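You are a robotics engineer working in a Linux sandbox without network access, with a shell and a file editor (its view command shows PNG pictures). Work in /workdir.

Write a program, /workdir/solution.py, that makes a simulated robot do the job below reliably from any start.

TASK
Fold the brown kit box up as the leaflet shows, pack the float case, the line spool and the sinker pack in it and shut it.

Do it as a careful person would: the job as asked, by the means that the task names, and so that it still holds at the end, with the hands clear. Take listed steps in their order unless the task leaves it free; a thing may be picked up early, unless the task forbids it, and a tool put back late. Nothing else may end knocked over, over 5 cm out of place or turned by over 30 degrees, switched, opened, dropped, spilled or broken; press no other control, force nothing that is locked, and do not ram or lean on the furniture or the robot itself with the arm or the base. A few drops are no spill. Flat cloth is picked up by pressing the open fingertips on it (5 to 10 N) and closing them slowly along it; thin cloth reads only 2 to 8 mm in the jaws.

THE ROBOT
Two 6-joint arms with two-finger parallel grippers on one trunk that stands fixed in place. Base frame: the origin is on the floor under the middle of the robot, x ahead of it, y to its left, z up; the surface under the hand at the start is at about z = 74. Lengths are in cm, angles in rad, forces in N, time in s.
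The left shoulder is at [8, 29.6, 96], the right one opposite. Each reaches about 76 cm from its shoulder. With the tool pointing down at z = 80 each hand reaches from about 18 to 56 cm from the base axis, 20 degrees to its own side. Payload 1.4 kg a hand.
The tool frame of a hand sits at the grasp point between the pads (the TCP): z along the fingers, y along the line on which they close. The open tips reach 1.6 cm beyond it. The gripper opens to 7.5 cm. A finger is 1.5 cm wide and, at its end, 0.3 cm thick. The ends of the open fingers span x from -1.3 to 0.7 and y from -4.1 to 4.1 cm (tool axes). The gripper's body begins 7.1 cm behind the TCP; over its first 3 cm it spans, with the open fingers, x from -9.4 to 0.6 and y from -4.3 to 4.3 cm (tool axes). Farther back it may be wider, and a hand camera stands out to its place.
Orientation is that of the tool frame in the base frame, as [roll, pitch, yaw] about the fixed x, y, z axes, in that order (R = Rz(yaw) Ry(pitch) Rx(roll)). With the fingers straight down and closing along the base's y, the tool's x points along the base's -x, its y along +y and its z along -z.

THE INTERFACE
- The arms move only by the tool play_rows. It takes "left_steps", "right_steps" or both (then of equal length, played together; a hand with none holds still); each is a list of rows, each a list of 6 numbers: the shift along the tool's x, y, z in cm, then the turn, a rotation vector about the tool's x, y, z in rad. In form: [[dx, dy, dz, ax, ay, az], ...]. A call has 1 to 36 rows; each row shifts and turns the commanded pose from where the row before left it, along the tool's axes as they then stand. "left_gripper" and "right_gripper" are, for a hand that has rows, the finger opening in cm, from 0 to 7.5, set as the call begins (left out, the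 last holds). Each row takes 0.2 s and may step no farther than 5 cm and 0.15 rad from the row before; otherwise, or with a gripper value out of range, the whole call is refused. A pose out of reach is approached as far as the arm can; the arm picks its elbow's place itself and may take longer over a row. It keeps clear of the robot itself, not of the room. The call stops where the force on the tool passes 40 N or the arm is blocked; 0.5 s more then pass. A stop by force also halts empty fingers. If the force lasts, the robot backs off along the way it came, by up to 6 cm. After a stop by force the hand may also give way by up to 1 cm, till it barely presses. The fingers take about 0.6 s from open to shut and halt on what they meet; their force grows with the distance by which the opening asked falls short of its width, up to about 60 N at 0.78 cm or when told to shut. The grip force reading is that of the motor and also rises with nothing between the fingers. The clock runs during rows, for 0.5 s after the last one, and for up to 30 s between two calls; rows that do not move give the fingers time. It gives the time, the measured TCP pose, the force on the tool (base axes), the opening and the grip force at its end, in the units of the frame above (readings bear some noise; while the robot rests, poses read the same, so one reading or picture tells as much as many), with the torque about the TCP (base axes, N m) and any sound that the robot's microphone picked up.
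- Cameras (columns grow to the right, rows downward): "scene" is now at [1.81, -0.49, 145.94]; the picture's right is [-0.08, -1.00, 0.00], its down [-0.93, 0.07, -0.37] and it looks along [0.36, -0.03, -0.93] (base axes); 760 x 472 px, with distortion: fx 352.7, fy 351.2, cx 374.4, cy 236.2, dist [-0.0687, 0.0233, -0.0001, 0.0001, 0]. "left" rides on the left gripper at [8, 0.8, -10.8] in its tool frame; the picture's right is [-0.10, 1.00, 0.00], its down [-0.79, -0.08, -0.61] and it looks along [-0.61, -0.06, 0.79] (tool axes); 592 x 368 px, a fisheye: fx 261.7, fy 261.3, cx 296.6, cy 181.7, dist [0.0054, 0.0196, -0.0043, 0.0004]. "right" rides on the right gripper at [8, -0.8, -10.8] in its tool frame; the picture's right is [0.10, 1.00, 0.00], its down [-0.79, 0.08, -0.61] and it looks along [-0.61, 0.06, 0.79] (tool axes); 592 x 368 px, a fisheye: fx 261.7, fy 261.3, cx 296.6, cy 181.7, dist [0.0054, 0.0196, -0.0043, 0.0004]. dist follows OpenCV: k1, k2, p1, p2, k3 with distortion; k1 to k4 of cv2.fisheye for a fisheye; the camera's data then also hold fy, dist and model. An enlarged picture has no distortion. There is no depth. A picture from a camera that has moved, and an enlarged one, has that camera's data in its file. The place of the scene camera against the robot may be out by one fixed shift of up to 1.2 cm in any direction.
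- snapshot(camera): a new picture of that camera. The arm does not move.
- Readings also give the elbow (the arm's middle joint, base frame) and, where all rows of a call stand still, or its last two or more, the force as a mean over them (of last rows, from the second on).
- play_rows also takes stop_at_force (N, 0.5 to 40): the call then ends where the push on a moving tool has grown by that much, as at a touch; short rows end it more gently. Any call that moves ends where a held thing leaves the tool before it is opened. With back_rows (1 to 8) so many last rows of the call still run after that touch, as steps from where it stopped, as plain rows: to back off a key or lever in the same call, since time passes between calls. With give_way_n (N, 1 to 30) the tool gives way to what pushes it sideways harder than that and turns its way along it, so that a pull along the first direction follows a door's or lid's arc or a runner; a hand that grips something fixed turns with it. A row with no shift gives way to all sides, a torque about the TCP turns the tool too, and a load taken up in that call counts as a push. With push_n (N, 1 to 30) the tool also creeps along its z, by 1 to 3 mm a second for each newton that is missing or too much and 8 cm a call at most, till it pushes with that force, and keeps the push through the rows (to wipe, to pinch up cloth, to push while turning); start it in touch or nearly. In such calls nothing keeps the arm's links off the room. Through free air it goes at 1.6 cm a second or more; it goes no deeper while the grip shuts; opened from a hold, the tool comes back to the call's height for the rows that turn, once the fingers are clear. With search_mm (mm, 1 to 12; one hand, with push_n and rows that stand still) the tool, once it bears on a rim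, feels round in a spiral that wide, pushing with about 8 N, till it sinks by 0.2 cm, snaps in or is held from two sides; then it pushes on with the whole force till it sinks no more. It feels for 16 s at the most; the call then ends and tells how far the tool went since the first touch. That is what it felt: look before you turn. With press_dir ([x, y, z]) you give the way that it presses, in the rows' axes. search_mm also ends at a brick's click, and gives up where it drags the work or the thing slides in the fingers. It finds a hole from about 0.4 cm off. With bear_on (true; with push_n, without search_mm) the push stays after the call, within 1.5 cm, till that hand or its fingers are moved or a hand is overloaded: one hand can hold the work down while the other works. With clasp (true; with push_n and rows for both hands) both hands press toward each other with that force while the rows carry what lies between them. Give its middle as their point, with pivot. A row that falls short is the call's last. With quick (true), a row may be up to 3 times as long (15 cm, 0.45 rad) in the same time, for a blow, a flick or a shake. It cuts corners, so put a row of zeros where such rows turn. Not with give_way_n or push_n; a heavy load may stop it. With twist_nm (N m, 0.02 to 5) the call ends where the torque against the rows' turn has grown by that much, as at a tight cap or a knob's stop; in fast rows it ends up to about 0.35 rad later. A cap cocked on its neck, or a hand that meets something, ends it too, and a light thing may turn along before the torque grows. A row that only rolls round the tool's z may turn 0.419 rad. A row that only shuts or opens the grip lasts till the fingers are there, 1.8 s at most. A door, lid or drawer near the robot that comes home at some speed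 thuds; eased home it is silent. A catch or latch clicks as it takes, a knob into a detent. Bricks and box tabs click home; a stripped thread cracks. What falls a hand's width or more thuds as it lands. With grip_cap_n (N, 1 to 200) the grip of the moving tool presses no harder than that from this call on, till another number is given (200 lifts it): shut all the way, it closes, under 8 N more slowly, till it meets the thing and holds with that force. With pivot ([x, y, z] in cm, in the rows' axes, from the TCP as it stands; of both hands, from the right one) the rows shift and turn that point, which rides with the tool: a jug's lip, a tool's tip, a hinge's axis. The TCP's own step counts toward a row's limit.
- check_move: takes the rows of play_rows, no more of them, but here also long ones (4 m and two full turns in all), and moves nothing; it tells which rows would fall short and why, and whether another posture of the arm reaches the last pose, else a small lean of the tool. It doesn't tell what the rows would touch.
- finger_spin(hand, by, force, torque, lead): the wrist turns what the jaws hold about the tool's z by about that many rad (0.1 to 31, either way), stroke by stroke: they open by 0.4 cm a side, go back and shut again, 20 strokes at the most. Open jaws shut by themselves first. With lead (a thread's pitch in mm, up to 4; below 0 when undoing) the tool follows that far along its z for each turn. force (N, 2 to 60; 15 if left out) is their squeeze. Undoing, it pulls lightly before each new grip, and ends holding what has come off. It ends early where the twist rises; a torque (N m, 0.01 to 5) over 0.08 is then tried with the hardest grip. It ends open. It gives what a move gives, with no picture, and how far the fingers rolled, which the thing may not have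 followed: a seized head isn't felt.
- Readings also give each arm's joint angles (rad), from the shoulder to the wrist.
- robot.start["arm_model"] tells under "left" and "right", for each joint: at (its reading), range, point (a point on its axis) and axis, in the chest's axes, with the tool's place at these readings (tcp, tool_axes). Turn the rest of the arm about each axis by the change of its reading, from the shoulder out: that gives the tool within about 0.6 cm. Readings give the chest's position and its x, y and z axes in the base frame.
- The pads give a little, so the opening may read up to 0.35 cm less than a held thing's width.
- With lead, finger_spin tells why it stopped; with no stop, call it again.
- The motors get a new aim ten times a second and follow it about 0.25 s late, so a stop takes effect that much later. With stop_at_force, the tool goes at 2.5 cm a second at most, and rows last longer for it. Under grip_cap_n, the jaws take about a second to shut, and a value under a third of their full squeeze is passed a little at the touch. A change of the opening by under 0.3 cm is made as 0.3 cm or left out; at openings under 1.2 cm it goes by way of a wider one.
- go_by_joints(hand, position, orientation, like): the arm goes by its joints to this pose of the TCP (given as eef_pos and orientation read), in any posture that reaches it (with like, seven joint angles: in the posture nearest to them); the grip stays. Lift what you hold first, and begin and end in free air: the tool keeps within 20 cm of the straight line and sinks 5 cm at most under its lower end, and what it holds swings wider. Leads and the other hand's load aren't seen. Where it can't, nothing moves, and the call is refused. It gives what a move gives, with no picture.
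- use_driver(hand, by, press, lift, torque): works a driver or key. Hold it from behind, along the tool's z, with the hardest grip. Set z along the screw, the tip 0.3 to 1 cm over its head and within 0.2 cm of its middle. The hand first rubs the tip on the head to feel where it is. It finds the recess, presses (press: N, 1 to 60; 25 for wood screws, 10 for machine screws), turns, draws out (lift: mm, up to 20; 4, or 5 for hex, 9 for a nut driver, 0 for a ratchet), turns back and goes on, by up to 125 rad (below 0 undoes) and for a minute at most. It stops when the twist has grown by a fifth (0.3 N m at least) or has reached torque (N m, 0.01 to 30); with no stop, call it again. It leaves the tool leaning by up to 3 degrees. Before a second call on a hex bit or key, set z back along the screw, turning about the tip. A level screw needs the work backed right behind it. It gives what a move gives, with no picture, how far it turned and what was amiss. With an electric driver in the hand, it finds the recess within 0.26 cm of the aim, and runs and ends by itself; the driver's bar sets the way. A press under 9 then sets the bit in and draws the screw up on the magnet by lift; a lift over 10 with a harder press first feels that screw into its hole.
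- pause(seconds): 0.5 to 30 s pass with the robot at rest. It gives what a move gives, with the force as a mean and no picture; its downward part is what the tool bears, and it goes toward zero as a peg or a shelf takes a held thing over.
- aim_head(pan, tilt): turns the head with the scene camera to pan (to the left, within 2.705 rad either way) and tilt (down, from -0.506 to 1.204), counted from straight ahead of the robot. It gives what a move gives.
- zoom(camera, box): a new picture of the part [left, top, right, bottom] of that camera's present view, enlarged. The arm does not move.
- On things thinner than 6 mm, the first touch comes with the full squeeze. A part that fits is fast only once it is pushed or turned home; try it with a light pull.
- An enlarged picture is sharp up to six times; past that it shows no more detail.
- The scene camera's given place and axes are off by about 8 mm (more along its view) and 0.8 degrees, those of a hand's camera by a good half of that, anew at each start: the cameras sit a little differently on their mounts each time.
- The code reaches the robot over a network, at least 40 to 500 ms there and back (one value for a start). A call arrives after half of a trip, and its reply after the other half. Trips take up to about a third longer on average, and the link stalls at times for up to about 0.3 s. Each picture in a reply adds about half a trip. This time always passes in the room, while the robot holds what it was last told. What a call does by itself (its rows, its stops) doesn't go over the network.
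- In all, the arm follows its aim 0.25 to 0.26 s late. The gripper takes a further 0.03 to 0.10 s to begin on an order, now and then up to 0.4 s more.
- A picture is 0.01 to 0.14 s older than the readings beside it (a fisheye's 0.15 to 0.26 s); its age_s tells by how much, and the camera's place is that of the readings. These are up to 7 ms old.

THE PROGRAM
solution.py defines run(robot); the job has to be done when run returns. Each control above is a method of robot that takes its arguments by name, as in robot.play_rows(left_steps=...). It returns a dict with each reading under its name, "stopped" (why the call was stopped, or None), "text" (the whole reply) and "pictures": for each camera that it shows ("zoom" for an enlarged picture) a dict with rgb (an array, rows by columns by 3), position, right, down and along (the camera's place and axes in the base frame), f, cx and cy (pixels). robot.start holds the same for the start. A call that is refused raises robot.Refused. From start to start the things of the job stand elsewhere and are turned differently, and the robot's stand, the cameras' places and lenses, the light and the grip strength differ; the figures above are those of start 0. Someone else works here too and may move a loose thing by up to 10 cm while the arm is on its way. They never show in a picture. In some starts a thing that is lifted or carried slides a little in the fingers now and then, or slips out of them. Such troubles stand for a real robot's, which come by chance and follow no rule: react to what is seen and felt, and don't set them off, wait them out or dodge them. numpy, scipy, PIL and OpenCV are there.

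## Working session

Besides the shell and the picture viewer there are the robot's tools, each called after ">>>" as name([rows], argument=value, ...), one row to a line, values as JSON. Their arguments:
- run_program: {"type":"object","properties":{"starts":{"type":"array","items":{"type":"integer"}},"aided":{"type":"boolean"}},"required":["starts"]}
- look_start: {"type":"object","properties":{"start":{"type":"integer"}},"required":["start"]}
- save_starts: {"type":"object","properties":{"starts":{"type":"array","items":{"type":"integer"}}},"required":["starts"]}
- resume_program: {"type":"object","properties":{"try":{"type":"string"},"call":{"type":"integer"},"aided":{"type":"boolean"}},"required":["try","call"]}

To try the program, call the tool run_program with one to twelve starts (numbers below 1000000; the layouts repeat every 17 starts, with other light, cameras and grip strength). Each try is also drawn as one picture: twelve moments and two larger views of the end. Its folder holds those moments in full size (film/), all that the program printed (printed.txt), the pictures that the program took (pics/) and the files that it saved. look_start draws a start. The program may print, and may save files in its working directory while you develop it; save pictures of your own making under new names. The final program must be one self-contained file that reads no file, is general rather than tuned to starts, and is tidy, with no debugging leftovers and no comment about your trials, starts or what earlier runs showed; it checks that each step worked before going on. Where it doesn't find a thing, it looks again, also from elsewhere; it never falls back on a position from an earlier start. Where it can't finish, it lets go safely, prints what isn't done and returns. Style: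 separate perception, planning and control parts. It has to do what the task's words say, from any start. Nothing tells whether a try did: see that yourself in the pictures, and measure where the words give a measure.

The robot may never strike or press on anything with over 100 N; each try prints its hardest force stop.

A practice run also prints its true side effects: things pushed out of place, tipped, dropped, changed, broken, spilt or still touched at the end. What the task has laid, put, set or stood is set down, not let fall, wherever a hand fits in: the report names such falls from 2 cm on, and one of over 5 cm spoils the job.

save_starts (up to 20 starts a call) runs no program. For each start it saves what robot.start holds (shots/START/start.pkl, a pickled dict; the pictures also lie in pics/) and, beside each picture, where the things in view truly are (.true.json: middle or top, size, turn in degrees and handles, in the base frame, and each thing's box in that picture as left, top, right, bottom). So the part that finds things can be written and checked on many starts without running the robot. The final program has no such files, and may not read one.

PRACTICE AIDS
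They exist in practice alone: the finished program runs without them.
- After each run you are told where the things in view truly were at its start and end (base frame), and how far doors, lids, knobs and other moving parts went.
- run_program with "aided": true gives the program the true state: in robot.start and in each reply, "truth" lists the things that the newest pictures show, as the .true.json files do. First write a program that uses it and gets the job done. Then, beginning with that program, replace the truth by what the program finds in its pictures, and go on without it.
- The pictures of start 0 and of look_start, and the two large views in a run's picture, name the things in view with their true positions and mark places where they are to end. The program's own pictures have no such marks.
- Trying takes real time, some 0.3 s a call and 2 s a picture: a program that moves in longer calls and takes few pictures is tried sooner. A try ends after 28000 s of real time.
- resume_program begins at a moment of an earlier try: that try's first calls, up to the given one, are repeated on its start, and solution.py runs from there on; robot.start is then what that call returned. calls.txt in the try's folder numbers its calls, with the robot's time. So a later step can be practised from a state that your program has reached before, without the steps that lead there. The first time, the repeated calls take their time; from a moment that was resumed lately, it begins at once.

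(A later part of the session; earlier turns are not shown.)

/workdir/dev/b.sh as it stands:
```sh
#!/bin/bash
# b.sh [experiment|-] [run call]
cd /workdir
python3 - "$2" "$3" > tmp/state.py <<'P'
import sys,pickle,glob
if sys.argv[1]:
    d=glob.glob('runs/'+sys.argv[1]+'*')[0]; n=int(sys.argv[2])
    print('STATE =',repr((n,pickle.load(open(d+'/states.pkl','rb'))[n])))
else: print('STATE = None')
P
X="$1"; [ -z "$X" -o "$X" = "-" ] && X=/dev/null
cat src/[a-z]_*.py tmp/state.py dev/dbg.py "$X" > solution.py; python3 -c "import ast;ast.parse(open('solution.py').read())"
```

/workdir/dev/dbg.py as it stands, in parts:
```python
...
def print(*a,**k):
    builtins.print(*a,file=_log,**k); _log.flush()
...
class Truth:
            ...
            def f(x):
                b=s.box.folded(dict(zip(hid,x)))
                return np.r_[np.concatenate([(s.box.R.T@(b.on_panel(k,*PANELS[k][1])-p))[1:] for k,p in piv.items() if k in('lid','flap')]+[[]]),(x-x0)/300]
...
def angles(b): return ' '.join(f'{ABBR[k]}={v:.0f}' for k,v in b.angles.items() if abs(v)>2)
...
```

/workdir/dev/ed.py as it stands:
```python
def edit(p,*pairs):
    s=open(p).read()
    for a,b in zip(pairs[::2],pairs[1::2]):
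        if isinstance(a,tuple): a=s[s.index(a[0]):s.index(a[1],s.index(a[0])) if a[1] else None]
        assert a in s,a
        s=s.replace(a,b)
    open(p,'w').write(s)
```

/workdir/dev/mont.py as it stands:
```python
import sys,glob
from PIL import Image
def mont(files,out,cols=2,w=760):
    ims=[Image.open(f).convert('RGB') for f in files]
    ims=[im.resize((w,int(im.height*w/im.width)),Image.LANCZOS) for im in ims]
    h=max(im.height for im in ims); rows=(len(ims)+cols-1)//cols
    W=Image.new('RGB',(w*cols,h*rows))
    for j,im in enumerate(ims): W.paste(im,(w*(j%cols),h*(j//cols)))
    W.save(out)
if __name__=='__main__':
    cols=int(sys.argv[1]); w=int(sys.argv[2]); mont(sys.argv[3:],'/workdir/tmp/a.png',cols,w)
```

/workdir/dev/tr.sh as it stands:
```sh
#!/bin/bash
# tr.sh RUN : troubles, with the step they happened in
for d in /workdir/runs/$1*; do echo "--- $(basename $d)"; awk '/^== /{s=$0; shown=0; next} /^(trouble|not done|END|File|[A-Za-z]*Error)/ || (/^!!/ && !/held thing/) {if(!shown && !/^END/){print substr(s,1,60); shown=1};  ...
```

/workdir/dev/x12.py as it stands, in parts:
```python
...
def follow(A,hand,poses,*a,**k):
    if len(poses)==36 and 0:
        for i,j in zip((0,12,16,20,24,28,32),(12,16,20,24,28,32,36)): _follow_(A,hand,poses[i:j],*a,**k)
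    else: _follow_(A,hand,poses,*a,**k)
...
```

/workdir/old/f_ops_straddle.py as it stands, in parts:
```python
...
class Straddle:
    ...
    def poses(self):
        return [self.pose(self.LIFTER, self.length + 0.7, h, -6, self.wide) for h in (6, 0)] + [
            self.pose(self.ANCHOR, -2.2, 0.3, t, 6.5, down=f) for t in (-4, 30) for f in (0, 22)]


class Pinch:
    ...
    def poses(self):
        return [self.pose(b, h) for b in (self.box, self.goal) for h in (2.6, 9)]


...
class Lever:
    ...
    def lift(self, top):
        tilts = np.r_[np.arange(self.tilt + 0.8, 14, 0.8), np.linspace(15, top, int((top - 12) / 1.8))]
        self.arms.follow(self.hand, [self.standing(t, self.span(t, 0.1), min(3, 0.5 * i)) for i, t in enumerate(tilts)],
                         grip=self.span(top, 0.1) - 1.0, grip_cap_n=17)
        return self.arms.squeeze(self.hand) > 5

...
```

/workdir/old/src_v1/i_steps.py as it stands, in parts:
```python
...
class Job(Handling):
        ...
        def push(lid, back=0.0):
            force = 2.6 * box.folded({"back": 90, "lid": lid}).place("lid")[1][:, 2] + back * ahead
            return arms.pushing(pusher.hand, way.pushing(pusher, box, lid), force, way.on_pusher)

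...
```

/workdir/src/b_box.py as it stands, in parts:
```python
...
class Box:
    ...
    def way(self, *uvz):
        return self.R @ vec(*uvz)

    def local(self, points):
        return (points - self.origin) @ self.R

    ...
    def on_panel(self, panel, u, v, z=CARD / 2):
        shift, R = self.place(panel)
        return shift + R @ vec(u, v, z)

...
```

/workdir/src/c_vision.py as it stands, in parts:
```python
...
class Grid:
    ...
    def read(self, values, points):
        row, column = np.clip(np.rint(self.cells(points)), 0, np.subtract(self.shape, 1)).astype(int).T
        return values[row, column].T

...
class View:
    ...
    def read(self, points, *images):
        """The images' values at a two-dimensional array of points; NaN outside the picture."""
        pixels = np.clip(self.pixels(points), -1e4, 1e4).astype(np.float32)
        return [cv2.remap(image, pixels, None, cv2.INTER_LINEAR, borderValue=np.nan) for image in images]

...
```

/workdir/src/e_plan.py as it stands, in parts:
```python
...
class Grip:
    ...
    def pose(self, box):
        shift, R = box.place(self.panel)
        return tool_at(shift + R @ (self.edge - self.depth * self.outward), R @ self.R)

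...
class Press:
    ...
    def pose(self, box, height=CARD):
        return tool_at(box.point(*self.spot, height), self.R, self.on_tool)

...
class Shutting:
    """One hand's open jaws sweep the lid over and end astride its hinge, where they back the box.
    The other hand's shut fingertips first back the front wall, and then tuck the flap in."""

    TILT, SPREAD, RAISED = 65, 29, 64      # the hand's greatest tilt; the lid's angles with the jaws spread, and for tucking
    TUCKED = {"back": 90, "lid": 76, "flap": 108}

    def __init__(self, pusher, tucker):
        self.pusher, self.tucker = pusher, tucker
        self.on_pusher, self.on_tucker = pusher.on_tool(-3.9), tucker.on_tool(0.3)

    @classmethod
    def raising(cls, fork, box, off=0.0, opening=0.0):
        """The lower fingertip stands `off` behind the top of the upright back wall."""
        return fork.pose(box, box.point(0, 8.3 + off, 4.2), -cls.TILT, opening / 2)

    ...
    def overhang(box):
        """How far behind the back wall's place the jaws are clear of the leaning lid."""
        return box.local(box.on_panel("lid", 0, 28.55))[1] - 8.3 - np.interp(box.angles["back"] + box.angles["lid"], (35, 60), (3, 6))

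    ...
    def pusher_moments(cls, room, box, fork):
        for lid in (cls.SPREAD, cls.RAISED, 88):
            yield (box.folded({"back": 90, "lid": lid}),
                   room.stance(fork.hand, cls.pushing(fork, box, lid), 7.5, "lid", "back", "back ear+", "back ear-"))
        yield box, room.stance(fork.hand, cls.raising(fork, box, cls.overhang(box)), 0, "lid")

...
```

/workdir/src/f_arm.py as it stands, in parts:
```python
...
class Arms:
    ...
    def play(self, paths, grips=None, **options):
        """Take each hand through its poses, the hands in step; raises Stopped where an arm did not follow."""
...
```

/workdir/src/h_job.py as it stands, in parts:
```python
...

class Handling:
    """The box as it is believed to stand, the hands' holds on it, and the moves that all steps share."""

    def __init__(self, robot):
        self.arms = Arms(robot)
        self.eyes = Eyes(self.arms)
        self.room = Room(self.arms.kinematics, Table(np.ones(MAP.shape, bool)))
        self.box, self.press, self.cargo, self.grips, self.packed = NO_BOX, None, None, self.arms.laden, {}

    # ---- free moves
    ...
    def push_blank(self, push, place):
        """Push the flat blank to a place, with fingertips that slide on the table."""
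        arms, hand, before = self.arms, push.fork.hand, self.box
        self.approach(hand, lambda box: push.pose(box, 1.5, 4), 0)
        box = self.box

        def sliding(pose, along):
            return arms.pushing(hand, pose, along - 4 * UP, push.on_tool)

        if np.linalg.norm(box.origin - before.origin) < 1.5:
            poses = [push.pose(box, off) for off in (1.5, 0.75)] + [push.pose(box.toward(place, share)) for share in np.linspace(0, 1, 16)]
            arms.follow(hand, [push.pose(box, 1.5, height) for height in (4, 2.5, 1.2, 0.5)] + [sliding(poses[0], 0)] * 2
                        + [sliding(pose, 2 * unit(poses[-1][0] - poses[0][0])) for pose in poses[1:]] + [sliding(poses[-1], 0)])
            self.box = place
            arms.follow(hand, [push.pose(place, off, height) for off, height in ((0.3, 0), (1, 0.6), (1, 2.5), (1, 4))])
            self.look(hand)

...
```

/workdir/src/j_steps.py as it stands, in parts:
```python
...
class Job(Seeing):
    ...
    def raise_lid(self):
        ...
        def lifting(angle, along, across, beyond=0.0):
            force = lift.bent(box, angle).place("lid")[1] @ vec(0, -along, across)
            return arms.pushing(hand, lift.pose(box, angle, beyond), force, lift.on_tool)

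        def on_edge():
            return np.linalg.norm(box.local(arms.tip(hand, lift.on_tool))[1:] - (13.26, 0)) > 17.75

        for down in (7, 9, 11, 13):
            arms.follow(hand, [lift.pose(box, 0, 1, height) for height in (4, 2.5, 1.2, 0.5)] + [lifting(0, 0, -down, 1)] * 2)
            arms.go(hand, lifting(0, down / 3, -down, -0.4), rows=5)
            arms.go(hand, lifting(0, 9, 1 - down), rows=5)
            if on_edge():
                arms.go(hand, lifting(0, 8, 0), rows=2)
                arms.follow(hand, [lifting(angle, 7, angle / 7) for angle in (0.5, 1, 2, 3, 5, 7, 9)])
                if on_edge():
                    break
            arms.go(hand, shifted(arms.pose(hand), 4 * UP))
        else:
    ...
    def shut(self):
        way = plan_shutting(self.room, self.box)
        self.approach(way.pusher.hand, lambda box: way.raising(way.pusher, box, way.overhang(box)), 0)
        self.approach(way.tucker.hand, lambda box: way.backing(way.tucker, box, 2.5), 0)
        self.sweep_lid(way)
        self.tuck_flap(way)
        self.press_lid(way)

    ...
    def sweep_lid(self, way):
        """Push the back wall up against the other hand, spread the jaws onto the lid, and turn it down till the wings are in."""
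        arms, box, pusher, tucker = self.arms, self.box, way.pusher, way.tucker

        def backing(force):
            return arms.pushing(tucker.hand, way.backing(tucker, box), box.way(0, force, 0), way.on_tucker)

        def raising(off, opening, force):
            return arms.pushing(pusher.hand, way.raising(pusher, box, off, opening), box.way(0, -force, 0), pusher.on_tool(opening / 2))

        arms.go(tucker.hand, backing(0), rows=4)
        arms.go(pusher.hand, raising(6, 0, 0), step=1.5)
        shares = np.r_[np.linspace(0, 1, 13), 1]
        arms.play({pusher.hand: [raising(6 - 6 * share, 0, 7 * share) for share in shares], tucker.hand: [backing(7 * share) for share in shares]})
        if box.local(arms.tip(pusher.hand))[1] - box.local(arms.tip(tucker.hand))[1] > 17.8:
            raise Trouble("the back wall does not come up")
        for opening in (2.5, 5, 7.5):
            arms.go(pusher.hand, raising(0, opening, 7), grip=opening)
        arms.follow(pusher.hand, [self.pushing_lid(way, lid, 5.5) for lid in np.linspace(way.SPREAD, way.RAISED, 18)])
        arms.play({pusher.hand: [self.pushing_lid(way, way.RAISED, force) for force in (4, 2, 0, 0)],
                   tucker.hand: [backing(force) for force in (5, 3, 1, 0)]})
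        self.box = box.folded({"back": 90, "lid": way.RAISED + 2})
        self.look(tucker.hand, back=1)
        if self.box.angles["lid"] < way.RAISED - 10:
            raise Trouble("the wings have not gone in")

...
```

>>> run_program(starts=[2,3,4,5,6,7], aided=true)

```text
start 2: the program ran to its end; ended at 767 s after 413 calls; force stops 0; side effects: none; picture: runs/067_start2/film.png
truly, at the start (base frame, cm): brown kit box middle [39.8, 14.8, 74.1], turned -165.0 degrees; float case middle [35.1, 45.5, 74.9], turned -11.0 degrees; brown kit box inside top [39.8, 14.6, 74.3], turned -165.0 degrees; line spool middle [54.0, 44.6, 74.8], turned -86.0 degrees; sinker pack middle [39.2, -22.9, 74.9], turned -73.0 degrees; brown kit box right back ear middle [31.6, 1.7, 74.1], turned to 0.0 degrees (shut 90.0, open 0.0); brown kit box right lid wing middle [35.3, -8.3, 74.1], turned to 0.0 degrees (shut 90.0, open 0.0); brown kit box right side middle [28.9, 12.0, 74.1], turned to 0.0 degrees (shut 90.0, open 0.0); brown kit box back wall middle [42.4, 4.4, 74.1], turned to -0.0 degrees (shut 90.0, open 0.0); brown kit box lid middle [45.0, -5.5, 74.1], turned to 0.0 degrees (shut 90.0, open 0.0); brown kit box right front ear middle [26.2, 22.4, 74.1], turned to -0.0 degrees (shut 90.0, open 0.0); brown kit box lid flap middle [47.5, -14.9, 74.1], turned to 0.0 degrees (shut 90.0, open 0.0); brown kit box left back ear middle [53.3, 7.3, 74.1], turned to 0.0 degrees (shut 90.0, open 0.0); brown kit box front wall middle [37.1, 25.2, 74.1], turned to -0.0 degrees (shut 90.0, open 0.0); brown kit box left lid wing middle [54.9, -3.2, 74.1], turned to 0.0 degrees (shut 90.0, open 0.0); brown kit box left side middle [50.6, 17.6, 74.1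], turned to 0.0 degrees (shut 90.0, open 0.0)
truly, at the end (base frame, cm): brown kit box middle [38.8, 1.3, 74.1], turned -180.0 degrees; yellow core pin middle [41.0, -60.9, 75.5], turned -90.0 degrees; blue core pin middle [41.0, -65.3, 75.5], turned -90.0 degrees; red core pin middle [41.0, -69.7, 75.4], turned -90.0 degrees; pin board middle [45.7, -65.3, 75.0], turned -90.0 degrees; brown kit box wall top middle [38.8, 9.1, 79.3], turned to 78.6 degrees (shut 90.0, open 0.0); brown kit box front wall middle [38.8, 9.4, 76.7], turned to 89.6 degrees (shut 90.0, open 0.0); brown kit box inner wall middle [38.8, 8.7, 76.9], turned to 100.4 degrees (shut 90.0, open 0.0); brown kit box right back ear middle [33.1, -6.6, 76.6], turned to 89.9 degrees (shut 90.0, open 0.0); brown kit box lid flap middle [38.8, 8.3, 76.6], turned to 85.6 degrees (shut 90.0, open 0.0); brown kit box back wall middle [38.9, -7.0, 76.7], turned to 87.7 degrees (shut 90.0, open 0.0)
truly, parts that move: brown kit box right back ear turns from 90 (shut) to 0 (open) degrees: 0 at the start, -6.7 to 155.6 on the way, 89.9 at the end; brown kit box right lid wing turns from 90 (shut) to 0 (open) degrees: 0 at the start, 0 to 157.2 on the way, 93.1 at the end; brown kit box right side turns from 90 (shut) to 0 (open) degrees: 0 at the start, 0 to 139.3 on the way, 91.3 at the end; brown kit box back wall turns from 90 (shut) to 0 (open) degrees: -0 at the start, -2.4 to 90.7 on the way, 87.7 at the end; brown kit box lid turns from 90 (shut) to 0 (open) degrees: 0 at the start, 0 to 94.2 on the way, 94.2 at the end; brown kit box right front ear turns from 90 (shut) to 0 (open) degrees: -0 at the start, -6.7 to 143.5 on the way, 89.6 at the end; brown kit box lid flap turns from 90 (shut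) to 0 (open) degrees: 0 at the start, -20.5 to 123.6 on the way, 85.6 at the end; brown kit box left back ear turns from 90 (shut) to 0 (open) degrees: 0 at the start, -14.6 to 155.3 on the way, 90.4 at the end

start 3: the program ran to its end; ended at 670 s after 408 calls; force stops 0; side effects: none; picture: runs/067_start3/film.png
truly, at the start (base frame, cm): brown kit box middle [42.4, -0.3, 74.1], turned 169.0 degrees; float case middle [44.1, 27.2, 74.9], turned 6.0 degrees; brown kit box inside top [42.4, -0.4, 74.3], turned 169.0 degrees; line spool middle [57.7, 24.4, 74.8], turned -103.0 degrees; sinker pack middle [47.7, -41.4, 74.9], turned -96.0 degrees; brown kit box right back ear middle [29.3, -8.5, 74.1], turned to 0.0 degrees (shut 90.0, open 0.0); brown kit box back wall middle [40.3, -10.8, 74.1], turned to -0.0 degrees (shut 90.0, open 0.0); brown kit box right lid wing middle [28.2, -19.1, 74.1], turned to 0.0 degrees (shut 90.0, open 0.0); brown kit box right side middle [31.4, 2.0, 74.1], turned to 0.0 degrees (shut 90.0, open 0.0); brown kit box lid middle [38.2, -20.8, 74.1], turned to 0.0 degrees (shut 90.0, open 0.0); brown kit box left back ear middle [51.3, -13.0, 74.1], turned to 0.0 degrees (shut 90.0, open 0.0); brown kit box left lid wing middle [48.1, -23.1, 74.1], turned to 0.0 degrees (shut 90.0, open 0.0); brown kit box lid flap middle [36.3, -30.3, 74.1], turned to 0.0 degrees (shut 90.0, open 0.0); brown kit box left side middle [53.4, -2.5, 74.1], turned to 0.0 degrees (shut 90.0, open 0.0); brown kit box right front ear middle [33.6, 12.5, 74.1], turned to -0.0 degrees (shut 90.0, open 0.0); brown kit box front wall middle [44.5, 10.2, 74.1], turned to -0.0 degrees (shut 90.0, open 0.0)
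truly, at the end (base frame, cm): brown kit box middle [40.6, -10.1, 74.1], turned -173.0 degrees; float case middle [40.7, -10.8, 75.2], turned 3.0 degrees; brown kit box inside top [40.7, -10.3, 74.3], turned -173.0 degrees; line spool middle [36.2, -6.1, 75.1], turned -162.0 degrees; sinker pack middle [43.6, -5.4, 75.2], turned -83.0 degrees; brown kit box right lid wing middle [33.7, -19.2, 85.6], turned to 92.9 degrees (shut 90.0, open 0.0); brown kit box lid flap middle [41.5, -16.8, 93.9], turned to 57.4 degrees (shut 90.0, open 0.0); brown kit box lid middle [42.0, -20.1, 85.6], turned to 50.1 degrees (shut 90.0, open 0.0); brown kit box right back ear middle [36.0, -18.6, 76.6], turned to 90.6 degrees (shut 90.0, open 0.0); brown kit box back wall middle [41.9, -19.8, 76.1], turned to 50.2 degrees (shut 90.0, open 0.0); brown kit box left lid wing middle [49.8, -17.1, 85.6], turned to 92.2 degrees (shut 90.0, open 0.0); brown kit box right side middle [32.1, -11.2, 76.7], turned to 91.0 degrees (shut 90.0, open 0.0); brown kit box left back ear middle [47.5, -17.2, 76.8], turned to 88.4 degrees (shut 90.0, open 0.0)
truly, parts that move: brown kit box right back ear turns from 90 (shut) to 0 (open) degrees: 0 at the start, -6.8 to 155.3 on the way, 90.6 at the end; brown kit box back wall turns from 90 (shut) to 0 (open) degrees: -0 at the start, -2.3 to 91.2 on the way, 50.2 at the end; brown kit box right lid wing turns from 90 (shut) to 0 (open) degrees: 0 at the start, 0 to 156.9 on the way, 92.9 at the end; brown kit box right side turns from 90 (shut) to 0 (open) degrees: 0 at the start, 0 to 139.1 on the way, 91 at the end; brown kit box lid turns from 90 (shut) to 0 (open) degrees: 0 at the start, 0 to 85.9 on the way, 50.1 at the end; brown kit box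 left back ear turns from 90 (shut) to 0 (open) degrees: 0 at the start, -12.5 to 156.2 on the way, 88.4 at the end; brown kit box left lid wing turns from 90 (shut) to 0 (open) degrees: 0 at the start, 0 to 156 on the way, 92.2 at the end; brown kit box lid flap turns from 90 (shut) to 0 (open) degrees: 0 at the start, -20.6 to 123.4 on the way, 57.4 at the end

start 4: the program ran to its end; ended at 938 s after 499 calls; force stops 0; side effects: none; picture: runs/067_start4/film.png
truly, at the start (base frame, cm): brown kit box middle [51.6, 6.1, 74.1], turned -171.0 degrees; float case middle [54.2, 30.9, 74.9], turned -3.0 degrees; brown kit box inside top [51.6, 5.9, 74.3], turned -171.0 degrees; line spool middle [65.9, 33.4, 74.8], turned -83.0 degrees; sinker pack middle [55.4, -36.6, 74.9], turned -61.0 degrees; brown kit box right back ear middle [42.3, -6.3, 74.1], turned to 0.0 degrees (shut 90.0, open 0.0); brown kit box right side middle [40.5, 4.3, 74.1], turned to 0.0 degrees (shut 90.0, open 0.0); brown kit box right lid wing middle [45.0, -16.5, 74.1], turned to 0.0 degrees (shut 90.0, open 0.0); brown kit box right front ear middle [38.8, 14.9, 74.1], turned to -0.0 degrees (shut 90.0, open 0.0); brown kit box back wall middle [53.3, -4.5, 74.1], turned to -0.0 degrees (shut 90.0, open 0.0); brown kit box lid middle [55.0, -14.6, 74.1], turned to 0.0 degrees (shut 90.0, open 0.0); brown kit box front wall middle [49.9, 16.7, 74.1], turned to -0.0 degrees (shut 90.0, open 0.0); brown kit box wall top middle [49.4, 19.5, 74.1], turned to -0.0 degrees (shut 90.0, open 0.0); brown kit box lid flap middle [56.6, -24.2, 74.1], turned to 0.0 degrees (shut 90.0, open 0.0); brown kit box inner wall middle [48.9, 22.3, 74.1], turned to -0.0 degrees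 (shut 90.0, open 0.0); brown kit box left back ear middle [64.4, -2.7, 74.1], turned to 0.0 degrees (shut 90.0, open 0.0)
truly, at the end (base frame, cm): brown kit box middle [44.1, 0.1, 74.1], turned 180.0 degrees; brown kit box right back ear middle [38.3, -7.6, 76.7], turned to 90.8 degrees (shut 90.0, open 0.0); brown kit box wall top middle [44.1, 8.0, 79.3], turned to 78.3 degrees (shut 90.0, open 0.0)
truly, parts that move: brown kit box right back ear turns from 90 (shut) to 0 (open) degrees: 0 at the start, -6.6 to 155.3 on the way, 90.8 at the end; brown kit box right side turns from 90 (shut) to 0 (open) degrees: 0 at the start, 0 to 139 on the way, 90.7 at the end; brown kit box right lid wing turns from 90 (shut) to 0 (open) degrees: 0 at the start, 0 to 158.2 on the way, 93.9 at the end; brown kit box right front ear turns from 90 (shut) to 0 (open) degrees: -0 at the start, -6.4 to 143 on the way, 89.6 at the end; brown kit box back wall turns from 90 (shut) to 0 (open) degrees: -0 at the start, -2.5 to 90.6 on the way, 87.7 at the end; brown kit box lid turns from 90 (shut) to 0 (open) degrees: 0 at the start, 0 to 94.1 on the way, 94.1 at the end; brown kit box front wall turns from 90 (shut) to 0 (open) degrees: -0 at the start, -0.6 to 90.5 on the way, 89.6 at the end; brown kit box wall top turns from 90 (shut) to 0 (open) degrees: -0 at the start, -0.1 to 83.7 on the way, 78.3 at the end

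start 5: the program ran to its end; ended at 837 s after 383 calls; force stops 0; side effects: none; picture: runs/067_start5/film.png
truly, at the start (base frame, cm): brown kit box middle [45.3, -7.2, 74.1], turned 158.0 degrees; float case middle [43.6, 26.4, 74.9], turned 9.0 degrees; brown kit box inside top [45.3, -7.4, 74.3], turned 158.0 degrees; line spool middle [55.2, 28.2, 74.8], turned -95.0 degrees; sinker pack middle [43.3, -42.4, 74.9], turned -85.0 degrees; brown kit box right back ear middle [30.9, -12.8, 74.1], turned to 0.0 degrees (shut 90.0, open 0.0); brown kit box right front ear middle [39.1, 7.0, 74.1], turned to -0.0 degrees (shut 90.0, open 0.0); brown kit box right side middle [34.9, -3.0, 74.1], turned to 0.0 degrees (shut 90.0, open 0.0); brown kit box right lid wing middle [27.8, -23.0, 74.1], turned to 0.0 degrees (shut 90.0, open 0.0); brown kit box back wall middle [41.2, -17.2, 74.1], turned to -0.0 degrees (shut 90.0, open 0.0); brown kit box lid middle [37.4, -26.6, 74.1], turned to 0.0 degrees (shut 90.0, open 0.0); brown kit box wall top middle [50.5, 5.4, 74.1], turned to -0.0 degrees (shut 90.0, open 0.0); brown kit box front wall middle [49.4, 2.7, 74.1], turned to -0.0 degrees (shut 90.0, open 0.0); brown kit box inner wall middle [51.6, 8.0, 74.1], turned to -0.0 degrees (shut 90.0, open 0.0); brown kit box left back ear middle [51.6, -21.4, 74.1], turned to 0.0 degrees (shut 90.0, open 0.0); brown kit box lid flap middle [33.6, -35.6, 74.1], turned to 0.0 degrees (shut 90.0, open 0.0)
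truly, at the end (base frame, cm): brown kit box middle [38.6, 2.5, 74.1], turned 179.0 degrees; brown kit box wall top middle [38.8, 10.4, 79.3], turned to 80.6 degrees (shut 90.0, open 0.0); brown kit box front wall middle [38.8, 10.7, 76.7], turned to 89.5 degrees (shut 90.0, open 0.0); brown kit box inner wall middle [38.8, 10.0, 76.8], turned to 98.5 degrees (shut 90.0, open 0.0); brown kit box lid flap middle [38.8, 9.5, 76.8], turned to 86.0 degrees (shut 90.0, open 0.0); brown kit box right back ear middle [32.7, -5.2, 76.6], turned to 89.7 degrees (shut 90.0, open 0.0)
truly, parts that move: brown kit box right back ear turns from 90 (shut) to 0 (open) degrees: 0 at the start, -7 to 155.1 on the way, 89.7 at the end; brown kit box right front ear turns from 90 (shut) to 0 (open) degrees: -0 at the start, -6.7 to 143.7 on the way, 89.6 at the end; brown kit box right side turns from 90 (shut) to 0 (open) degrees: 0 at the start, 0 to 139.4 on the way, 91 at the end; brown kit box right lid wing turns from 90 (shut) to 0 (open) degrees: 0 at the start, 0 to 159.1 on the way, 94.4 at the end; brown kit box back wall turns from 90 (shut) to 0 (open) degrees: -0 at the start, -2.4 to 90.6 on the way, 87.7 at the end; brown kit box lid turns from 90 (shut) to 0 (open) degrees: 0 at the start, 0 to 93.7 on the way, 93.7 at the end; brown kit box wall top turns from 90 (shut) to 0 (open) degrees: -0 at the start, -0.1 to 97.4 on the way, 80.6 at the end; brown kit box front wall turns from 90 (shut) to 0 (open) degrees: -0 at the start, -1.3 to 90.5 on the way, 89.5 at the end

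start 6: the program ran to its end; ended at 678 s after 388 calls; force stops 0; side effects: none; picture: runs/067_start6/film.png
truly, at the start (base frame, cm): brown kit box middle [49.7, 7.3, 74.1], turned 155.0 degrees; float case middle [46.3, 35.5, 74.9], turned 3.0 degrees; brown kit box inside top [49.7, 7.2, 74.3], turned 155.0 degrees; line spool middle [60.4, 37.1, 74.8], turned -72.0 degrees; sinker pack middle [48.4, -32.1, 74.9], turned -73.0 degrees; brown kit box right lid wing middle [31.6, -7.7, 74.1], turned to 0.0 degrees (shut 90.0, open 0.0); brown kit box lid middle [41.0, -11.7, 74.1], turned to 0.0 degrees (shut 90.0, open 0.0); brown kit box right back ear middle [35.1, 2.3, 74.1], turned to 0.0 degrees (shut 90.0, open 0.0); brown kit box lid flap middle [36.9, -20.5, 74.1], turned to 0.0 degrees (shut 90.0, open 0.0); brown kit box back wall middle [45.2, -2.4, 74.1], turned to -0.0 degrees (shut 90.0, open 0.0); brown kit box left lid wing middle [50.0, -16.2, 74.1], turned to 0.0 degrees (shut 90.0, open 0.0); brown kit box right side middle [39.6, 12.0, 74.1], turned to 0.0 degrees (shut 90.0, open 0.0); brown kit box left back ear middle [55.4, -7.1, 74.1], turned to 0.0 degrees (shut 90.0, open 0.0); brown kit box left side middle [59.9, 2.6, 74.1], turned to -0.0 degrees (shut 90.0, open 0.0); brown kit box right front ear middle [44.1, 21.8, 74.1], turned to -0.0 degrees (shut 90.0, open 0.0); brown kit box front wall middle [54.3, 17.1, 74.1], turned to -0.0 degrees (shut 90.0, open 0.0)
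truly, at the end (base frame, cm): brown kit box middle [38.8, 0.3, 74.1], turned -180.0 degrees; brown kit box wall top middle [38.8, 8.1, 79.3], turned to 79.1 degrees (shut 90.0, open 0.0); brown kit box right back ear middle [33.0, -7.6, 76.6], turned to 89.7 degrees (shut 90.0, open 0.0); brown kit box front wall middle [38.8, 8.4, 76.7], turned to 89.6 degrees (shut 90.0, open 0.0); brown kit box inner wall middle [38.8, 7.7, 76.9], turned to 100.0 degrees (shut 90.0, open 0.0); brown kit box back wall middle [38.8, -8.0, 76.7], turned to 87.7 degrees (shut 90.0, open 0.0); brown kit box lid flap middle [38.8, 7.3, 76.7], turned to 85.9 degrees (shut 90.0, open 0.0)
truly, parts that move: brown kit box right lid wing turns from 90 (shut) to 0 (open) degrees: 0 at the start, 0 to 156.9 on the way, 92.8 at the end; brown kit box lid turns from 90 (shut) to 0 (open) degrees: 0 at the start, 0 to 93.9 on the way, 93.9 at the end; brown kit box right back ear turns from 90 (shut) to 0 (open) degrees: 0 at the start, -7 to 155.2 on the way, 89.7 at the end; brown kit box lid flap turns from 90 (shut) to 0 (open) degrees: 0 at the start, -20.4 to 124.1 on the way, 85.9 at the end; brown kit box back wall turns from 90 (shut) to 0 (open) degrees: -0 at the start, -2.1 to 90.6 on the way, 87.7 at the end; brown kit box left lid wing turns from 90 (shut) to 0 (open) degrees: 0 at the start, -0.3 to 158.1 on the way, 93.5 at the end; brown kit box right side turns from 90 (shut) to 0 (open) degrees: 0 at the start, 0 to 139.4 on the way, 91.1 at the end; brown kit box left back ear turns from 90 (shut) to 0 (open) degrees: 0 at the start, -11.3 to 155.3 on the way, 90.1 at the end

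start 7: the program ran to its end; ended at 783 s after 419 calls; force stops 1, the hardest at 40 N; side effects: none; picture: runs/067_start7/film.png
truly, at the start (base frame, cm): brown kit box middle [44.1, 4.5, 74.1], turned -166.0 degrees; float case middle [43.7, 31.5, 74.9], turned -9.0 degrees; brown kit box inside top [44.1, 4.3, 74.3], turned -166.0 degrees; line spool middle [58.1, 31.3, 74.8], turned -105.0 degrees; sinker pack middle [47.6, -36.5, 74.9], turned -89.0 degrees; brown kit box right back ear middle [35.9, -8.7, 74.1], turned to 0.0 degrees (shut 90.0, open 0.0); brown kit box right side middle [33.2, 1.7, 74.1], turned to -0.0 degrees (shut 90.0, open 0.0); brown kit box right lid wing middle [39.5, -18.6, 74.1], turned to 0.0 degrees (shut 90.0, open 0.0); brown kit box back wall middle [46.7, -5.9, 74.1], turned to -0.0 degrees (shut 90.0, open 0.0); brown kit box lid middle [49.3, -15.8, 74.1], turned to 0.0 degrees (shut 90.0, open 0.0); brown kit box right front ear middle [30.5, 12.1, 74.1], turned to -0.0 degrees (shut 90.0, open 0.0); brown kit box front wall middle [41.4, 14.9, 74.1], turned to -0.0 degrees (shut 90.0, open 0.0); brown kit box left back ear middle [57.6, -3.1, 74.1], turned to 0.0 degrees (shut 90.0, open 0.0); brown kit box lid flap middle [51.7, -25.2, 74.1], turned to 0.0 degrees (shut 90.0, open 0.0); brown kit box wall top middle [40.7, 17.7, 74.1], turned to -0.0 degrees (shut 90.0, open 0.0); brown kit box left side middle [54.9, 7.3, 74.1], turned to -0.0 degrees (shut 90.0, open 0.0)
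truly, at the end (base frame, cm): brown kit box middle [39.2, 1.6, 74.1], turned -179.0 degrees; brown kit box wall top middle [39.1, 9.4, 79.3], turned to 78.7 degrees (shut 90.0, open 0.0); brown kit box front wall middle [39.1, 9.8, 76.7], turned to 89.6 degrees (shut 90.0, open 0.0); brown kit box inner wall middle [39.1, 9.0, 76.9], turned to 100.4 degrees (shut 90.0, open 0.0); brown kit box lid flap middle [39.1, 8.6, 76.7], turned to 85.8 degrees (shut 90.0, open 0.0); brown kit box right back ear middle [33.5, -6.3, 76.6], turned to 89.6 degrees (shut 90.0, open 0.0)
truly, parts that move: brown kit box right back ear turns from 90 (shut) to 0 (open) degrees: 0 at the start, -6 to 156 on the way, 89.6 at the end; brown kit box right side turns from 90 (shut) to 0 (open) degrees: -0 at the start, -0 to 138.6 on the way, 91 at the end; brown kit box right lid wing turns from 90 (shut) to 0 (open) degrees: 0 at the start, 0 to 155.6 on the way, 92.1 at the end; brown kit box back wall turns from 90 (shut) to 0 (open) degrees: -0 at the start, -2.3 to 90.6 on the way, 87.7 at the end; brown kit box lid turns from 90 (shut) to 0 (open) degrees: 0 at the start, 0 to 94 on the way, 94 at the end; brown kit box right front ear turns from 90 (shut) to 0 (open) degrees: -0 at the start, -5.9 to 143.1 on the way, 89.6 at the end; brown kit box front wall turns from 90 (shut) to 0 (open) degrees: -0 at the start, -0.7 to 90.5 on the way, 89.6 at the end; brown kit box left back ear turns from 90 (shut) to 0 (open) degrees: 0 at the start, -12.4 to 155.4 on the way, 89.7 at the end
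```

```bash
cd /workdir; dev/tr.sh 067; awk '/== 19/{f=1} f' runs/067_start3/log.txt | cut -c1-170 | sed -n 9,36p
```

```text
--- 067_start2
   END 413 767s cpu 30 F=90 T=79 I=100 B=88 L=94 fl=86 s+=91 w+=93 fe+=90 be+=90 s-=90 w-=94 fe-=90 be-=90 B[38.8 1.3]180
--- 067_start3
== 19 shut the lid #342 588s (39.2,-2.5,181) F=90 T=79 I=100
   trouble: the flap has not gone in
   trouble: no way to shut the lid
   trouble: no way to set the box down
   trouble: no way to set the box down
   not done: shut the lid
   END 408 670s cpu 35 F=90 T=80 I=99 B=50 L=50 fl=57 s+=91 w+=93 fe+=90 be+=91 s-=89 w-=92 fe-=90 be-=88 B[40.6 -10.1]187
--- 067_start4
== 18 pack the sinker pack #427 807s (44.0,-0.1,180) F=90 T=
   trouble: the right hand does not hold the sinker pack
   END 499 938s cpu 26 F=90 T=78 I=101 B=88 L=94 fl=86 s+=91 w+=94 fe+=90 be+=91 s-=90 w-=95 fe-=90 be-=91 B[44.1 0.1]180
--- 067_start5
   END 383 836s cpu 31 F=90 T=81 I=98 B=87 L=94 fl=86 s+=91 w+=94 fe+=90 be+=90 s-=90 w-=93 fe-=90 be-=90 B[38.6 2.5]179
--- 067_start6
   END 388 678s cpu 25 F=90 T=79 I=100 B=88 L=94 fl=86 s+=91 w+=93 fe+=90 be+=90 s-=90 w-=94 fe-=90 be-=90 B[38.8 0.3]180
--- 067_start7
== 2 fold side wall +1 #43 88s (44.1,4.6,195)  B[44.1 4.5]19
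   !! 53 stopped in row 6 (right hand): the force on the tool passed its limit at 40 N (the readings are from after the [-0 -1 0] [-0 0 1]
   trouble: stopped in row 6 (right hand): the force on the tool passed its limit at 40 N (the readings are from after the stop); the commanded pose is now the measured one
   END 419 783s cpu 34 F=90 T=79 I=100 B=87 L=94 fl=86 s+=91 w+=92 fe+=90 be+=90 s-=90 w-=94 fe-=90 be-=90 B[39.2 1.6]181
  #354 606s r1[0.1 8.5 3.5] F[1 -9 1] w2.5/0 be+=94 be-=94 B[39.4 -2.6]181/6
  #355 608s r1[0.1 8.0 3.1] F[1 -7 1] w5.0/0 L=26 be+=96 be-=96 B[39.4 -2.8]180/17
  #356 608s r1[0.2 6.2 3.7] F[2 -3 1] w7.5/0 L=36 B[38.9 -3.9]180/24
  #357 613s r18[0.1 4.8 2.9] F[-2 -12 -3] w7.5/3 L=74 fl=84 be+=99 be-=99 B[39.1 -3.7]181/27
  #358 614s l4[0.3 -8.8 4.6] F[0 1 -0] w0.0/39 r4[0.0 4.9 2.7] F[-2 -6 -5] w7.5/2 fl=82
 look #361 mis10 err [-0.8 -2.7 -2.7][-26 2 8] fl-4 be+-7 be--7 | prior [0.1 -2.6 -2.7][-26 -0 -0] L-8
  #362 616s l4[0.4 -7.5 8.1] F[-1 1 -2] w0.0/39  B[39.1 -3.7]181/26
  #363 619s l9[0.4 -7.8 6.8] F[-0 9 -8] w0.0/39 r9[0.0 4.8 2.8] F[-0 -12 -4] w7.5/2 fl=83 B[39.9 -3.7]186/26
  #364 621s l8[0.3 -8.1 6.1] F[-1 8 -8] w0.0/39 r8[0.0 4.7 2.7] F[-3 -16 -8] w7.5/3 be+=105 be-=105 B[40.0 -3.7]186/27
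  #365 622s r3[0.1 4.7 2.7] F[-2 -18 -9] w7.5/3 be+=107 be-=107 B[40.0 -3.7]186/26
  #366 623s l4[0.7 -8.1 7.1] F[1 0 1] w0.0/39 r4[0.0 4.8 2.6] F[-2 -15 -10] w7.5/3 be+=108 be-=109
  #367 625s l4[0.5 -3.7 8.4] F[-2 1 -1] w0.0/39 
 look #370 mis33 err [0.2 -2.0 -3.0][-26 -0 -0] fl-22 be+-17 be--17 | prior [0.0 -2.7 -2.7][-26 1 3] L+12 
trouble: the flap has not gone in
  #371 626s l1[0.5 -3.7 8.4] F[-1 1 -0] w0.0/39 fl=81
  #372 627s l3[0.6 -4.8 13.0] F[1 -0 0] w0.0/40 L=82 fl=60 B[40.1 -3.6]187/22
  #373 628s r1[-0.0 4.6 2.1] F[-1 -7 -7] w7.5/2 I=100 L=86 fl=37 B[40.1 -3.7]187/19
  #374 629s r3[-0.2 5.1 2.3] F[1 1 -2] w7.5/2 fl=41 be+=93 be-=93 B[40.1 -5.6]188/23
  #375 632s l13[9.5 -37.3 38.7] F[0 0 -0] w0.0/39 
  #376 636s r13[20.8 29.3 24.4] F[1 0 -1] w7.5/0 B=52 L=51 fl=57 be+=91 be-=88 B[40.6 -10.0]188
 look #379 mis0 err [-0.0 0.1 -0.0][0 0 -0] be-+6 | prior [-0.1 -6.8 0.0][0 0 -2] B+38 L
trouble: no way to shut the lid
 look #383 mis0 err [-0.1 0.1 -0.0][0 0 -0] w++7 be-+6 | prior [-0.0 0.1 0.0][0 0 -0] be-+6
  #385 641s l16[0.4 -7.6 6.4] F[1 0 0] w4.0/0  B[40.6 -10.0]187
 look #388 mis0 err [0.0 0.1 -0.0][0 0 -0] w++7 be-+6 | prior [-0.1 0.1 0.0][0 0 -0] w++7 be
  #389 643s l5[0.0 -7.7 2.3] F[0 0 -0] w4.0/0 
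  #390 645s l4[-0.0 -7.9 2.3] F[-1 1 -2] w0.9/56 I=101 B=51 B[40.6 -10.2]187
  #391 646s l1[-0.0 -7.9 2.3] F[-0 -0 -1] w0.9/56 
```

```bash
cd /workdir; awk '/== 19/{f=1} f' runs/067_start3/log.txt | cut -c1-170 | sed -n 6,9p; cat > dev/pic.py <<'E'
import sys,glob,re
# pic.py RUN CALL [n]: picture files of the n picture calls from CALL on
d=glob.glob('/workdir/runs/'+sys.argv[1])[0]; calls=[l.split() for l in open(d+'/calls.txt') if l[0].isdigit()]
calls=[int(c[0]) for c in calls if c[3] in('zoom','snapshot')]; files=sorted((f for f in glob.glob(d+'/pics/*.png') if not f.split('/')[-1].startswith('000')),key=lambda f:int(f.split('/')[-1].split('_')[0]))
pairs=list(zip(calls[::-1],files[::-1]))[::-1]
print(*[f for c,f in pairs if c>=int(sys.argv[2])][:int(sys.argv[3]) if len(sys.argv)>3 else 3])
E
python3 dev/pic.py 067_start3 359; python3 dev/mont.py 3 520 $(python3 dev/pic.py 067_start3 359)
```

```text
  #351 601s l4[0.2 -8.5 4.0] F[2 0 0] w0.0/39 
  #352 602s r3[0.3 14.2 4.1] F[1 -1 1] w0.0/43 
  #353 605s l14[0.3 -8.2 4.4] F[-1 7 1] w0.0/39 r14[0.0 8.1 4.3] F[1 -7 0] w0.0/43 B=90 L=20 B[39.2 -2.8]180
  #354 606s r1[0.1 8.5 3.5] F[1 -9 1] w2.5/0 be+=94 be-=94 B[39.4 -2.6]181/6
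/workdir/runs/067_start3/pics/401_zoom.png /workdir/runs/067_start3/pics/402_left.png /workdir/runs/067_start3/pics/403_right.png
```

View /workdir/tmp/a.png

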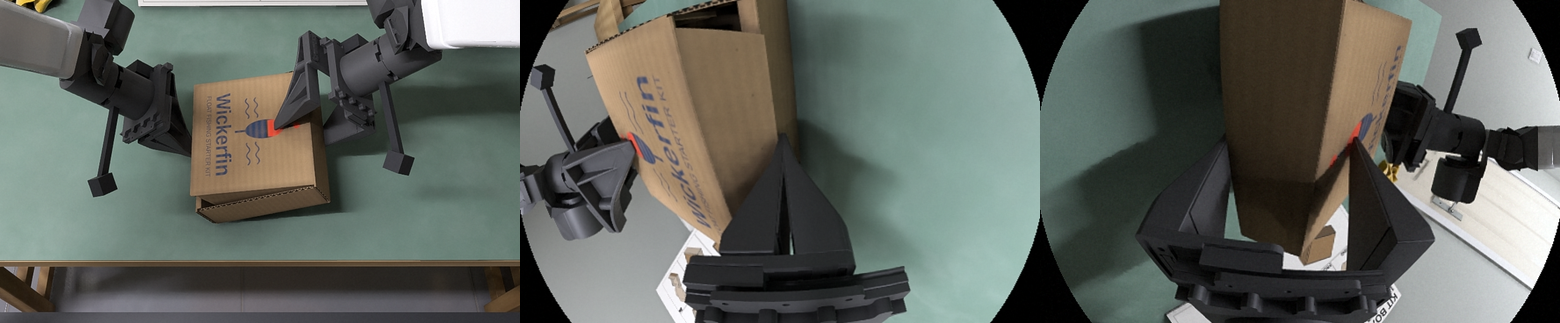

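```bash
cd /workdir; cat > /tmp/e.py <<'E'
exec(open('dev/ed.py').read())
edit('src/e_plan.py','''    TUCKED = {"back": 90''','''    AJAR = 1.5                             # the opening with which the upper fingertip stands above the back wall
    TUCKED = {"back": 90''','def raising(cls, fork, box, off=0.0, opening=0.0):','def raising(cls, fork, box, off=0.0, opening=AJAR):',
'''        return box.local(box.on_panel("lid", 0, 28.55))[1] - 8.3 - np.interp(box.angles["back"] + box.angles["lid"], (35, 60), (3, 6))''',
'''        lid_end = box.local(box.on_panel("lid", 0, 28.55))[1]
        return max(7.0, lid_end - 8.3 - np.interp(box.angles["back"] + box.angles["lid"], (35, 60), (2.5, 5)))''',
'cls.raising(fork, box, cls.overhang(box)), 0, "lid")','cls.raising(fork, box, cls.overhang(box)), cls.AJAR, "lid")')
edit('src/j_steps.py','way.overhang(box)), 0)','way.overhang(box)), way.AJAR)',
'raising(6, 0, 0), step=1.5)','raising(7, way.AJAR, 0), step=1.5)',
'''        shares = np.r_[np.linspace(0, 1, 13), 1]
        arms.play({pusher.hand: [raising(6 - 6 * share, 0, 7 * share) for share in shares], tucker.hand: [backing(7 * share) for share in shares]})''',
'''        shares = np.r_[np.linspace(0, 1, 15), 1]
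        arms.play({pusher.hand: [raising(7 - 7 * share, way.AJAR, 7 * share) for share in shares],
                   tucker.hand: [backing(7 * share) for share in shares]})''',
'for opening in (2.5, 5, 7.5):','for opening in (3, 4.5, 6, 7.5):')
E
python3 /tmp/e.py; awk '/== 2 /{f=1} /== 3 /{f=0} f' runs/067_start7/log.txt | cut -c1-150 | sed -n '2,11p;24,32p'; echo; awk '/== 18 /{f=1} /== 19 /{f=0} f' runs/067_start4/log.txt | cut -c1-130 | head -22
```

```text
  #44 97s l29[0.0 -0.0 3.1] F[1 1 0] w0.0/39  B[44.1 4.5]194
 look #47 mis0 err [-0.1 0.1 -0.0][0 0 0]  | prior [-0.1 -0.1 0.0][0 0 0] 
  #48 100s l5[0.1 0.1 0.1] F[-0 1 -0] w0.0/39 
  #49 102s l4[0.4 -0.0 -0.2] F[0 -1 -21] w0.0/39 
  #50 105s r12[-0.2 32.6 4.6] F[-1 0 -0] w3.0/0 
 look #52 mis2 err [-0.2 -0.1 0.0][0 -0 0]  | prior [-0.1 0.1 0.0][0 0 0] 
  #53 107s r6[-0.6 32.7 0.4] F[-0 0 -1] w3.0/0 
!! 53 stopped in row 6 (right hand): the force on the tool passed its limit at 40 N (the readings are from after the [-0 -1 0] [-0 0 1]
trouble: stopped in row 6 (right hand): the force on the tool passed its limit at 40 N (the readings are from after the stop); the commanded pose is n
  #54 108s r1[-0.6 32.1 0.6] F[-1 1 -4] w4.5/0 
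  #69 133s l5[-0.0 0.1 0.3] F[0 0 0] w0.0/40 
  #70 135s l4[0.4 -0.3 -0.3] F[0 1 -23] w0.0/40 
  #71 138s r12[-0.6 32.5 3.8] F[-1 -0 -1] w3.0/0 
 look #73 mis4 err [-0.2 -0.1 0.0][0 -0 0]  | prior [-0.1 0.1 0.0][0 0 0] 
  #74 140s r6[-0.1 32.2 0.3] F[-0 -0 -10] w3.0/0 
  #75 142s r5[-0.2 32.0 0.3] F[-0 -4 -9] w3.0/2 
  #76 144s r5[-0.1 30.8 0.4] F[-2 -8 -5] w3.1/4 
  #77 145s r2[-0.3 30.9 0.5] F[-3 -6 1] w3.0/4 
  #78 147s r7[-0.2 30.5 4.3] F[-0 -6 -0] w3.0/3 B=4 L=7

== 18 pack the sinker pack #427 807s (44.0,-0.1,180) F=90 T=78 I=101 B=30 L=18 fl=72 s+=91 w+=94 fe+=90 be+=92 s-=89 w-=95 fe-=90 
  item #428 sinker 0.79 True [55.9 -36.7] 117 true [55.4 -36.6 74.9] -61.0
  #429 812s l15[19.8 -41.8 24.3] F[1 -1 0] w6.3/0 
  #430 816s r15[-12.3 36.8 7.7] F[-1 0 0] w7.5/0 
  item #431 sinker 0.79 True [55.9 -36.7] 120 true [55.4 -36.6 74.9] -61.0
  #432 818s r7[-11.9 36.9 1.6] F[-0 -1 -4] w7.5/0 
  #433 823s r1[-11.8 36.7 0.2] F[1 -0 -1] w0.0/4 
trouble: the right hand does not hold the sinker pack
  #434 824s r1[-11.8 36.7 0.2] F[1 0 -1] w0.0/4 
  #435 825s r4[-11.3 35.7 5.1] F[3 -1 -0] w0.0/4 
  #436 829s r15[20.0 42.2 24.5] F[2 -0 -0] w0.0/3 
 look #439 mis0 err [-0.2 -0.0 -0.0][-0 0 0]  | prior [-0.0 0.3 0.0][0 0 0] 
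  item #440 sinker 0.15 False true [53.8 -41.9 74.9] -68.0
  item #441 sinker 0.77 True [53.9 -41.9] 111 true [53.8 -41.9 74.9] -68.0
  item #442 sinker 0.78 True [54.2 -41.9] 111 true [53.8 -41.9 74.9] -68.0
  #443 836s r15[-10.6 41.9 7.7] F[1 -0 -1] w7.5/0 
  item #444 sinker 0.83 True [54.2 -42.1] 114 true [53.8 -41.9 74.9] -68.0
  #445 839s r7[-10.1 42.2 0.7] F[1 0 -0] w7.5/0 
  #446 842s r1[-10.0 42.1 0.2] F[-2 -0 -1] w4.4/23 
  #447 843s r4[-9.9 42.1 4.2] F[2 -0 0] w4.4/23 
  #448 852s r36[1.4 -2.4 9.3] F[1 2 0] w4.4/23 
  #449 853s r3[3.8 -2.8 7.6] F[0 -1 0] w4.4/23 
```

```bash
cd /workdir; cat > /tmp/e.py <<'E'
exec(open('dev/ed.py').read())
edit('src/j_steps.py','''            arms.follow(hand, [lift.pose(box, 0, 1, height) for height in (4, 2.5, 1.2, 0.5)] + [lifting(0, 0, -down, 1)] * 2)
''','''            arms.follow(hand, [lift.pose(box, 0, 1, height) for height in TOUCH_DOWN]
                        + [lifting(0, 0, -force, 1) for force in np.linspace(0, down, 4)])
''')
edit('src/h_job.py','''            arms.follow(hand, [push.pose(box, 1.5, height) for height in (4, 2.5, 1.2, 0.5)] + [sliding(poses[0], 0)] * 2
''','''            arms.follow(hand, [push.pose(box, 1.5, height) for height in (*TOUCH_DOWN, 0)] + [sliding(poses[0], 0)] * 2
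''','''class Handling:
''','''TOUCH_DOWN = (4, 2.5, 1.5, 0.8, 0.4)      # the heights by which a fingertip comes down gently


class Handling:
''')
E
python3 /tmp/e.py; dev/b.sh
```

```text
(no output)
```

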